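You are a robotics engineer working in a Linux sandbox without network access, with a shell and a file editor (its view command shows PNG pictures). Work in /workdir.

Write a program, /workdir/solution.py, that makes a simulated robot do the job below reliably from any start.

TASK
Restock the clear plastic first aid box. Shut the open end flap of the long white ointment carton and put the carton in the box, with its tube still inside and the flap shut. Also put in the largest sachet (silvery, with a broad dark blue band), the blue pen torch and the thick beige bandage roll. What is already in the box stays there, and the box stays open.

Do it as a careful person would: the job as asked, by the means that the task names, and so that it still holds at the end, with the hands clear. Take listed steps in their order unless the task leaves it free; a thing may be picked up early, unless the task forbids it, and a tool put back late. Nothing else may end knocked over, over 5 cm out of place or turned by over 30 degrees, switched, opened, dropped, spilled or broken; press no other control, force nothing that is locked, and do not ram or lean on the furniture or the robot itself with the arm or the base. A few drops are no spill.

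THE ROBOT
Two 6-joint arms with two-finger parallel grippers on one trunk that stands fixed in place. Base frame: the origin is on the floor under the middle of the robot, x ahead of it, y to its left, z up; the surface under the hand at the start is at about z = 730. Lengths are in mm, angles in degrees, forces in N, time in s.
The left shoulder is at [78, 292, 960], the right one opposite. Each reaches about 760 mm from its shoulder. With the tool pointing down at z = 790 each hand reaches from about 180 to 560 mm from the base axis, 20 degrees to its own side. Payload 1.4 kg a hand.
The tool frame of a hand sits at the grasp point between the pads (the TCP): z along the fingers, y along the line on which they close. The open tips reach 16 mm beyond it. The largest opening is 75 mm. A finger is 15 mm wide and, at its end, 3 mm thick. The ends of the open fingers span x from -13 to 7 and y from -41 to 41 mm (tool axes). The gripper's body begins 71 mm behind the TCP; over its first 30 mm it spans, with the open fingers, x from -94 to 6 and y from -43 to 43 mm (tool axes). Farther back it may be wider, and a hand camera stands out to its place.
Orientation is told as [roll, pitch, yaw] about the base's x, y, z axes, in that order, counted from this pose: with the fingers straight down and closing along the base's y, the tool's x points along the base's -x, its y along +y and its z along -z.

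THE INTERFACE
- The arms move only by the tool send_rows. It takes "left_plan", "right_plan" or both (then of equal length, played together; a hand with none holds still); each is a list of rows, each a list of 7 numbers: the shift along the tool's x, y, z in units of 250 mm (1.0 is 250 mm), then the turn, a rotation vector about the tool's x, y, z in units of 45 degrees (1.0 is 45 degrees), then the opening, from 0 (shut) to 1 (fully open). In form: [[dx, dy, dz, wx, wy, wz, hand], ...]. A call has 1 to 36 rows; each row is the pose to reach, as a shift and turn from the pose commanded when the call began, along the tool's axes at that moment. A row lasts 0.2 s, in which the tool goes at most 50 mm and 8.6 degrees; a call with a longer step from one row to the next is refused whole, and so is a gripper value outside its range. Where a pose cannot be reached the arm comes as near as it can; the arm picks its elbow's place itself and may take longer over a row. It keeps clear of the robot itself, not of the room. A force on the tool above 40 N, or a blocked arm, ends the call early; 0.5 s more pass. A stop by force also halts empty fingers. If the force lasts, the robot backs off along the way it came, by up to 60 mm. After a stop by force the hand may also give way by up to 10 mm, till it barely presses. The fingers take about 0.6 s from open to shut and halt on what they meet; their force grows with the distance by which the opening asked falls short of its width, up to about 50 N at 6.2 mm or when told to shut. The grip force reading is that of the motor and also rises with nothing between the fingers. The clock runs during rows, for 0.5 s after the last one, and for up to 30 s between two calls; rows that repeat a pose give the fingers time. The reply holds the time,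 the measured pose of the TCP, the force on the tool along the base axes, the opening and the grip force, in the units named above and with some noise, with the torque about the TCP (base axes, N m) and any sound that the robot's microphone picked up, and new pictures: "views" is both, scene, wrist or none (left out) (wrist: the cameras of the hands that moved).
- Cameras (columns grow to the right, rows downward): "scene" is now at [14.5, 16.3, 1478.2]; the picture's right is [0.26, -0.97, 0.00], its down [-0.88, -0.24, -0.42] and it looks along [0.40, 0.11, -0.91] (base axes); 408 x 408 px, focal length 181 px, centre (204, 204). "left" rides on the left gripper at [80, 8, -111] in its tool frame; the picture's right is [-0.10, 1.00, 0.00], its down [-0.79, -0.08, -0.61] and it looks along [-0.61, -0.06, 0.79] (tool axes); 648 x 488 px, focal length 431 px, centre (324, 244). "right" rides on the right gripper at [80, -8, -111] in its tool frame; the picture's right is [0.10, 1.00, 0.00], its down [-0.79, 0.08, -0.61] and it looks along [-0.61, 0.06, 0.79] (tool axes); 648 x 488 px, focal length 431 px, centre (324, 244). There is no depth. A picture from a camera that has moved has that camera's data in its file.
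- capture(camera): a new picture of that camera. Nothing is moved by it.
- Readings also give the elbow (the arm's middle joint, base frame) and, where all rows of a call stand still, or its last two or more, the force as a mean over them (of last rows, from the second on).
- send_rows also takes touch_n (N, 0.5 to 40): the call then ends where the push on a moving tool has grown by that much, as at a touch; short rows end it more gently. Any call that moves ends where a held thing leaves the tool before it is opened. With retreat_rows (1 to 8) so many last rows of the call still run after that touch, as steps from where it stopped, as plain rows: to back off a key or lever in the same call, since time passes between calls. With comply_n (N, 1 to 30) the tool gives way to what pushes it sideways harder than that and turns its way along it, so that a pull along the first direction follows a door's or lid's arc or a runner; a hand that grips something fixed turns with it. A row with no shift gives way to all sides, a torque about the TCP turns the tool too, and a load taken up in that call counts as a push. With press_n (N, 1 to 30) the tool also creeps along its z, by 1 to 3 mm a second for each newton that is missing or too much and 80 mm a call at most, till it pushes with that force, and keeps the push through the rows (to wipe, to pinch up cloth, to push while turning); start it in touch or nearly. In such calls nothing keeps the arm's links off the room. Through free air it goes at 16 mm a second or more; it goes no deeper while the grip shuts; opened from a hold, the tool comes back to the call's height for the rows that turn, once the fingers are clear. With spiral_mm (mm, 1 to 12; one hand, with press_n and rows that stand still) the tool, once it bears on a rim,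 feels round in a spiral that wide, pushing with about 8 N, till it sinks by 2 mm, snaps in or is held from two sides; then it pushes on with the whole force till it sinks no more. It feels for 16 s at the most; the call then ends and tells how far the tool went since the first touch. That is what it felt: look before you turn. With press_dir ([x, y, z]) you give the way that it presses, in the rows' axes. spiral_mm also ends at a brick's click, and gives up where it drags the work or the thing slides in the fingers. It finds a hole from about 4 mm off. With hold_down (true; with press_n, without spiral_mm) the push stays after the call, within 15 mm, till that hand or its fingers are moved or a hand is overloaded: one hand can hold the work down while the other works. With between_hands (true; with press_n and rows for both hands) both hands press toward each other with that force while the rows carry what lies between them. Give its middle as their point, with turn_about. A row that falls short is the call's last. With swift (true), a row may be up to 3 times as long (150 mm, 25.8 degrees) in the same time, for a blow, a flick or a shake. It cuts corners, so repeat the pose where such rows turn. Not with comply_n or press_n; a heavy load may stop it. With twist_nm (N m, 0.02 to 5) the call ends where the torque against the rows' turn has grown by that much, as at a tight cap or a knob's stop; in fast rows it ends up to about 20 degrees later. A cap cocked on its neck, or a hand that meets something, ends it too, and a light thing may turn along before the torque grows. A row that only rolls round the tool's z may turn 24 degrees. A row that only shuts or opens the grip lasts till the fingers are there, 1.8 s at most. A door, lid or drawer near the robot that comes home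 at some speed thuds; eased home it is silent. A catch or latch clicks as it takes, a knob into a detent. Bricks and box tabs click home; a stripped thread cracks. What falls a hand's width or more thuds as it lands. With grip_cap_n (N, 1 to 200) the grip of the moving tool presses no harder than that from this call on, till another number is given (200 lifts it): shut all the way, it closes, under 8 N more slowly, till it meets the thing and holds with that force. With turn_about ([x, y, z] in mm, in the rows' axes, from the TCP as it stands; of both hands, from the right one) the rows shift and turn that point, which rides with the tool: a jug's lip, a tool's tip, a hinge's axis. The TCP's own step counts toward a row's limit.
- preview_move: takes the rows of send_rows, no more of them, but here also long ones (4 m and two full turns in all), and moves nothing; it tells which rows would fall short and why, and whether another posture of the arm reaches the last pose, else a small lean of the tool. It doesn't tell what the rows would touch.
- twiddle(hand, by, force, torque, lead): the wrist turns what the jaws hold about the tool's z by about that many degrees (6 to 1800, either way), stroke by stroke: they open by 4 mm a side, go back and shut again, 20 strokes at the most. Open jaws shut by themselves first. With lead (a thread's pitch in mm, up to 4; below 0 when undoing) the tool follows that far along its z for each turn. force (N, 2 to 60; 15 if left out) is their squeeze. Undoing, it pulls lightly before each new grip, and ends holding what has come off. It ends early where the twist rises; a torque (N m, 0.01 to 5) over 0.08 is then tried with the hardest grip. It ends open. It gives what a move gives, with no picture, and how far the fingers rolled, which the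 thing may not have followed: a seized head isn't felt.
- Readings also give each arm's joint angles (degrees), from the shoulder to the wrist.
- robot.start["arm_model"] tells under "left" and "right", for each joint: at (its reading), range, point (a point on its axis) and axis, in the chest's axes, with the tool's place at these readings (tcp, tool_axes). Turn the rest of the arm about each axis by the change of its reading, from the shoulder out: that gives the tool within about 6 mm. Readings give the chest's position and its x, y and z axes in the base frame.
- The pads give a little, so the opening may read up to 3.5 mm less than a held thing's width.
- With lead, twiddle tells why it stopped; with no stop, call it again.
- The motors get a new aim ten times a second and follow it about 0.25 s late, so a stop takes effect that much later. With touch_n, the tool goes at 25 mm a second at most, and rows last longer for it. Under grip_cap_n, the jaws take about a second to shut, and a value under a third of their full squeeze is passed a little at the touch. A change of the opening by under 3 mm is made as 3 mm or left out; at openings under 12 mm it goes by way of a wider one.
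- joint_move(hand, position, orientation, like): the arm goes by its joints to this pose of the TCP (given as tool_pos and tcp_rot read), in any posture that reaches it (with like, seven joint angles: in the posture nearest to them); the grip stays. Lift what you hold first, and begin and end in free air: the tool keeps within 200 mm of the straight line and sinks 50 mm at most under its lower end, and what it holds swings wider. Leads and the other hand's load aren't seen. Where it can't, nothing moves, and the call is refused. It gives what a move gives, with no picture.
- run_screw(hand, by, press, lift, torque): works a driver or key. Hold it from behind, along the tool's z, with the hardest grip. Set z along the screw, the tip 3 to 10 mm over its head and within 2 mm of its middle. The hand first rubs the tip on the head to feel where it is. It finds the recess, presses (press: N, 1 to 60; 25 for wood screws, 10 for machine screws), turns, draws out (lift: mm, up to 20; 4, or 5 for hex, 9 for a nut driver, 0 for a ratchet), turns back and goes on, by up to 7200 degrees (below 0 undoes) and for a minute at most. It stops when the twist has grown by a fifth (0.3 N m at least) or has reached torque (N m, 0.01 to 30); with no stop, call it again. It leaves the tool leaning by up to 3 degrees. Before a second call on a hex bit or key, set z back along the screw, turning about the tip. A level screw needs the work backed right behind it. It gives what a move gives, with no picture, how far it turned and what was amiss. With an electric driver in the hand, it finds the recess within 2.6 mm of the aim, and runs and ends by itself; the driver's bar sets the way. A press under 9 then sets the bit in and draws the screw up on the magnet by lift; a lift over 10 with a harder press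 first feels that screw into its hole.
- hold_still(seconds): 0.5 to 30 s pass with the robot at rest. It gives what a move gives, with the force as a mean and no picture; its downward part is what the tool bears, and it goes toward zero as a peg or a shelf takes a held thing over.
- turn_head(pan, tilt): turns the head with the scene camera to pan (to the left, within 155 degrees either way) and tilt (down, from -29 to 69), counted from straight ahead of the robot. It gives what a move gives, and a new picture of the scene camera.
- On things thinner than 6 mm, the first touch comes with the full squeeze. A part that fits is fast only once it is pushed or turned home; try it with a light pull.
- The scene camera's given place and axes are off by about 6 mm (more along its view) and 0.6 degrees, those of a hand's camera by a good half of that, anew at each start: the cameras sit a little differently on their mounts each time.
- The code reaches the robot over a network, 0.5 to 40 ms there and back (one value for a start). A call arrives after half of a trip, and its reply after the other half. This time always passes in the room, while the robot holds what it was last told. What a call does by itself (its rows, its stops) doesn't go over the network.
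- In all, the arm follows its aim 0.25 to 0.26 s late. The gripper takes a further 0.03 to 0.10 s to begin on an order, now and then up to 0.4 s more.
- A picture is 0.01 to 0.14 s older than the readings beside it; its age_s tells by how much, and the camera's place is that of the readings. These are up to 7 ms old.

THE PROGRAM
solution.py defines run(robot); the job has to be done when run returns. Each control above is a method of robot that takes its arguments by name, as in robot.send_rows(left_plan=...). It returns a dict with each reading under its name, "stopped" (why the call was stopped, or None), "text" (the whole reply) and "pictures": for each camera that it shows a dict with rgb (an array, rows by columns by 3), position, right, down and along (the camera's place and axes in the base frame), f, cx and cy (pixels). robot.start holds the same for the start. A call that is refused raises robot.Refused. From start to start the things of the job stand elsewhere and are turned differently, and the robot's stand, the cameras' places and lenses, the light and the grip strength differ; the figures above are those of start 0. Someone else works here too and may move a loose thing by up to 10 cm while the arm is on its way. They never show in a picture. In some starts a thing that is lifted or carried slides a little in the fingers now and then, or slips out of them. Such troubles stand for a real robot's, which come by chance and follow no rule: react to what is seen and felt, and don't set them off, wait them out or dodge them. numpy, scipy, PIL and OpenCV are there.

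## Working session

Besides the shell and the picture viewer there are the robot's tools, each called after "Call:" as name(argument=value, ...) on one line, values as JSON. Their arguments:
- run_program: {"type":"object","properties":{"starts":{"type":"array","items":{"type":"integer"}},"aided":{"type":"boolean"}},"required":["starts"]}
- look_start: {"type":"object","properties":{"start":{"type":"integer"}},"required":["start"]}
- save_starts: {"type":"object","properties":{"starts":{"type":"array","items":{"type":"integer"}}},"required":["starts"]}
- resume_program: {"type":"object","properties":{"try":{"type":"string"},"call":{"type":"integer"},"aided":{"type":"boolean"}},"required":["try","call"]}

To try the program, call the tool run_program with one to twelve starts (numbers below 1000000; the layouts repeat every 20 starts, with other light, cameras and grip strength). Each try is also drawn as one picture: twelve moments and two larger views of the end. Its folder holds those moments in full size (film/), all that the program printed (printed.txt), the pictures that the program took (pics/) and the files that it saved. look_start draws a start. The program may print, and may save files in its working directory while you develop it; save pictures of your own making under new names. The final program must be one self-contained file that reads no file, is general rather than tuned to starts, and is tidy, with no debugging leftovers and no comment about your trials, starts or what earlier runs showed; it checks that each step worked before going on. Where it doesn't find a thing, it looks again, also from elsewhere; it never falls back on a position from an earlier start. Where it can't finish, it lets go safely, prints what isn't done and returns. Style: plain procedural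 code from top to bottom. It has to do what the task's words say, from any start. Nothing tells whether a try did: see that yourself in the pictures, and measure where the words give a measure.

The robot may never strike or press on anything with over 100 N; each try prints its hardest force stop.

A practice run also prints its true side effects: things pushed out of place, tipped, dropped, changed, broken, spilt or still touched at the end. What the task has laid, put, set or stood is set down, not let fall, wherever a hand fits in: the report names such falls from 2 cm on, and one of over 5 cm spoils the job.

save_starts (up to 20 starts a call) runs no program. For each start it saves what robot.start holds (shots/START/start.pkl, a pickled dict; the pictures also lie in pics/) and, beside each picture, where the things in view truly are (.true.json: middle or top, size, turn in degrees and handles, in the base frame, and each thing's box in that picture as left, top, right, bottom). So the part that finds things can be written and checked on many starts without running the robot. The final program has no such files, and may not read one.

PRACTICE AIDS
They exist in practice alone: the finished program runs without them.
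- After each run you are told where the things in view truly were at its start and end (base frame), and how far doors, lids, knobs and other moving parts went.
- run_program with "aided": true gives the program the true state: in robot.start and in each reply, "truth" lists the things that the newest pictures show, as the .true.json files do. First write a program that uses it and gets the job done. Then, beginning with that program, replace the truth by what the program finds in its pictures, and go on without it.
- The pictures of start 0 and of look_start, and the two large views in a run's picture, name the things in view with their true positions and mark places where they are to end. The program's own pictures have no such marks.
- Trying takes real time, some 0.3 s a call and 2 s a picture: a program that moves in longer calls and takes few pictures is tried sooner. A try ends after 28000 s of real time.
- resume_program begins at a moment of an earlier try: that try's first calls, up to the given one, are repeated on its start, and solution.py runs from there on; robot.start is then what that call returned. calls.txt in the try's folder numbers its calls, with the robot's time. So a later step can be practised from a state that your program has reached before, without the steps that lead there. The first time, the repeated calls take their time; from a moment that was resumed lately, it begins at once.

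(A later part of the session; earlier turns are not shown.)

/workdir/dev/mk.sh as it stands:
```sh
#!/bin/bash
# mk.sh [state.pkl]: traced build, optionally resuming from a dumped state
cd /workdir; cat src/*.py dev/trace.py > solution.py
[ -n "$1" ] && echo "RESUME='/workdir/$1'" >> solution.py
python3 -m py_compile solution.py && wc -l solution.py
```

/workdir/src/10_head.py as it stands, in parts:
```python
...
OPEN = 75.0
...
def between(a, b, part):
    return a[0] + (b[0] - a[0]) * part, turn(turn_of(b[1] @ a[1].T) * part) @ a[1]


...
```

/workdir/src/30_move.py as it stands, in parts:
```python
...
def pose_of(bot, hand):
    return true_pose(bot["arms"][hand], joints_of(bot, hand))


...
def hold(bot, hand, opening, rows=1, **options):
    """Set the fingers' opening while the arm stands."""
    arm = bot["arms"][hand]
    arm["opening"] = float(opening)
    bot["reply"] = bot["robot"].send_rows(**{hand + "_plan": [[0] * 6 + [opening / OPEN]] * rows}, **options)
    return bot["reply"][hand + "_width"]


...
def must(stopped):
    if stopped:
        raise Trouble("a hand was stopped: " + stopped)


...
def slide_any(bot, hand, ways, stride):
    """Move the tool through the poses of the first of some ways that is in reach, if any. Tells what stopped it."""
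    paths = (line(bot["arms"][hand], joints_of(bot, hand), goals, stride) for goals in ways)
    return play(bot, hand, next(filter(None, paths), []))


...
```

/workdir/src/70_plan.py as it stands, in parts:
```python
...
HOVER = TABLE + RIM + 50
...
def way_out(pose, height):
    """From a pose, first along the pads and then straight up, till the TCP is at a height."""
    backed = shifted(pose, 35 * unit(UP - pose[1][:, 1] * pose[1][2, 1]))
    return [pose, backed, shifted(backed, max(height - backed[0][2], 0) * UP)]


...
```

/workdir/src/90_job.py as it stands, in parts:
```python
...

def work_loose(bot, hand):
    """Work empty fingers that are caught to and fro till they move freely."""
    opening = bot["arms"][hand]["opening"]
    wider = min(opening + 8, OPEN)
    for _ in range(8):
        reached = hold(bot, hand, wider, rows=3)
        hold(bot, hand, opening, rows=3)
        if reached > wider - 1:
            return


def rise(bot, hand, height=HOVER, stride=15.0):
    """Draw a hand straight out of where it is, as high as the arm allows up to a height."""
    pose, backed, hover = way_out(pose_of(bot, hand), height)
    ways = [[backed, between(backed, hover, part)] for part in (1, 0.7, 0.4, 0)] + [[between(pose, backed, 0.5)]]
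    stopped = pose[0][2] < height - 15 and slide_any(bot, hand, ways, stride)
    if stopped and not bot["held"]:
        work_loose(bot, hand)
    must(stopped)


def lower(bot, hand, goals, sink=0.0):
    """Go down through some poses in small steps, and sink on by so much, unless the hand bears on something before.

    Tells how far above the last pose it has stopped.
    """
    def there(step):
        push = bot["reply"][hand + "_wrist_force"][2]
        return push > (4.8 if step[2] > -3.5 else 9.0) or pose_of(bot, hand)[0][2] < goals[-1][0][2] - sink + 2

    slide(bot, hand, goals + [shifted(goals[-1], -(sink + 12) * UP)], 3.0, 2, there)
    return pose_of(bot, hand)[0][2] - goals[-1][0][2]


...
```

Call:
resume_program(try="026_start501", call=194)

```text
start 501: the program ran to its end; ended at 348 s after 11 calls; force stops 2, the hardest at 40 N; side effects: none; picture: runs/032_start501/film.png
truly, at the start (base frame, mm): carton flap middle [267.0, 183.0, 758.0], turned to 100.0 degrees (shut 0.0, open 150.0); ointment carton middle [268.0, 254.0, 742.0], turned -91.0 degrees; first aid box middle [436.0, 311.0, 770.0], turned 1.0 degrees; rehydration salts sachet middle [300.0, 414.0, 732.0]; pen torch middle [271.0, -16.0, 738.0], turned -18.0 degrees; crepe bandage middle [480.0, 148.0, 750.0]; torch key middle [294.0, -24.0, 748.0], slid to -0.0 (shut 0.0, open 2.0); gauze bandage middle [394.0, 317.0, 751.0]; clear plastic bag middle [430.0, 329.0, 761.0]; surgical tape roll middle [389.0, 230.0, 757.0], turned 90.0 degrees; gauze swab middle [427.0, 302.0, 757.0], its own corners [[410.0, 257.0, 769.0], [472.0, 285.0, 751.0], [445.0, 347.0, 750.0], [383.0, 321.0, 771.0]], 100% lying open; blister pack middle [400.0, -70.0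, 732.0], turned 0.0 degrees; bottle cap middle [416.0, 245.0, 750.0], turned 91.0 degrees; cotton wool roll middle [437.0, 388.0, 753.0]; first aid lid middle [436.0, 310.0, 736.0], turned -179.0 degrees; antiseptic bottle middle [455.0, 245.0, 750.0], turned 91.0 degrees
truly, at the end (base frame, mm): carton flap middle [447.0, 374.0, 758.0], turned to -0.0 degrees (shut 0.0, open 150.0); ointment carton middle [427.0, 317.0, 758.0], turned 71.0 degrees; first aid box middle [435.0, 311.0, 770.0], turned 1.0 degrees; rehydration salts sachet middle [470.0, 320.0, 752.0]; pen torch middle [392.0, 319.0, 774.0], turned -97.0 degrees; crepe bandage middle [480.0, 148.0, 750.0]; torch key middle [390.0, 296.0, 784.0], slid to -0.0 (shut 0.0, open 2.0); gauze bandage middle [390.0, 320.0, 750.0]; clear plastic bag middle [420.0, 330.0, 752.0]; gauze swab middle [414.0, 305.0, 748.0], its own corners [[392.0, 262.0, 750.0], [452.0, 284.0, 743.0], [435.0, 350.0, 739.0], [379.0, 325.0, 766.0]], 86% lying open; first aid lid middle [435.0, 311.0, 736.0], turned -179.0 degrees; surgical tape roll middle [390.0, 231.0, 756.0], turned 89.0 degrees; hand gel pump bottle pump middle [262.0, -525.0, 928.0], slid to -0.0 (shut 0.0, open 13.0); cotton wool roll middle [437.0, 397.0, 753.0]; antiseptic bottle middle [456.0, 243.0, 750.0], turned 93.0 degrees; lid middle [355.0, -490.0, 859.0], turned 80.0 degrees
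truly, parts that move: carton flap turns from 0 (shut) to 150 (open) degrees: 100 at the start, -0 to 100 on the way, -0 at the end; torch key slides from 0 (shut) to 2 (open) mm: -0 at the start, -0 to -0 on the way, -0 at the end; hand gel pump bottle pump slides from 0 (shut) to 13 (open) mm: -0 at the start, -0 to -0 on the way, -0 at the end
6 320.7 [390.4 319.5 783.1] [-0.2, -0.4, -1.2] stopped in row 6 (left hand): the arm was blocked; the commanded pose is now the measured one
hold 35.0 32.5 325.4 [390.1 319.6 783.2]
6 327.5 [390.2 319.6 784. ] [0.9, -0.8, -1.0] stopped in row 6 (left hand): the force on the tool passed its limit at 40 N (the readings are from after the stop); the commanded pose is now the measured one
hold 27.0 28.2 331.6 [389.8 319.6 784.1]
6 333.8 [389.6 320.2 784.6] [1.1, -0.3, -1.8] stopped in row 6 (left hand): the arm was blocked (hand on something outside); the commanded pose is now the measured one
hold 35.0 32.6 335.9 [389.3 320.2 784.7]
6 338.1 [389.5 320.2 785. ] [0.0, -1.0, -0.8] stopped in row 6 (left hand): the arm was blocked (hand on something outside); the commanded pose is now the measured one
hold 27.0 30.1 342.6 [389.1 320.3 785.1]
T
6 344.6 [390.7 320.1 784.7] [-0.2, -0.5, -1.5] stopped in row 6 (left hand): the force on the tool passed its limit at 40 N (the readings are from after the stop); the commanded pose is now the measured one
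hold 35.0 34.7 346.0 [388.7 320.3 785.3]
6 347.7 [394.6 320.1 854.9] [0.3, -0.1, -2.9] None
```

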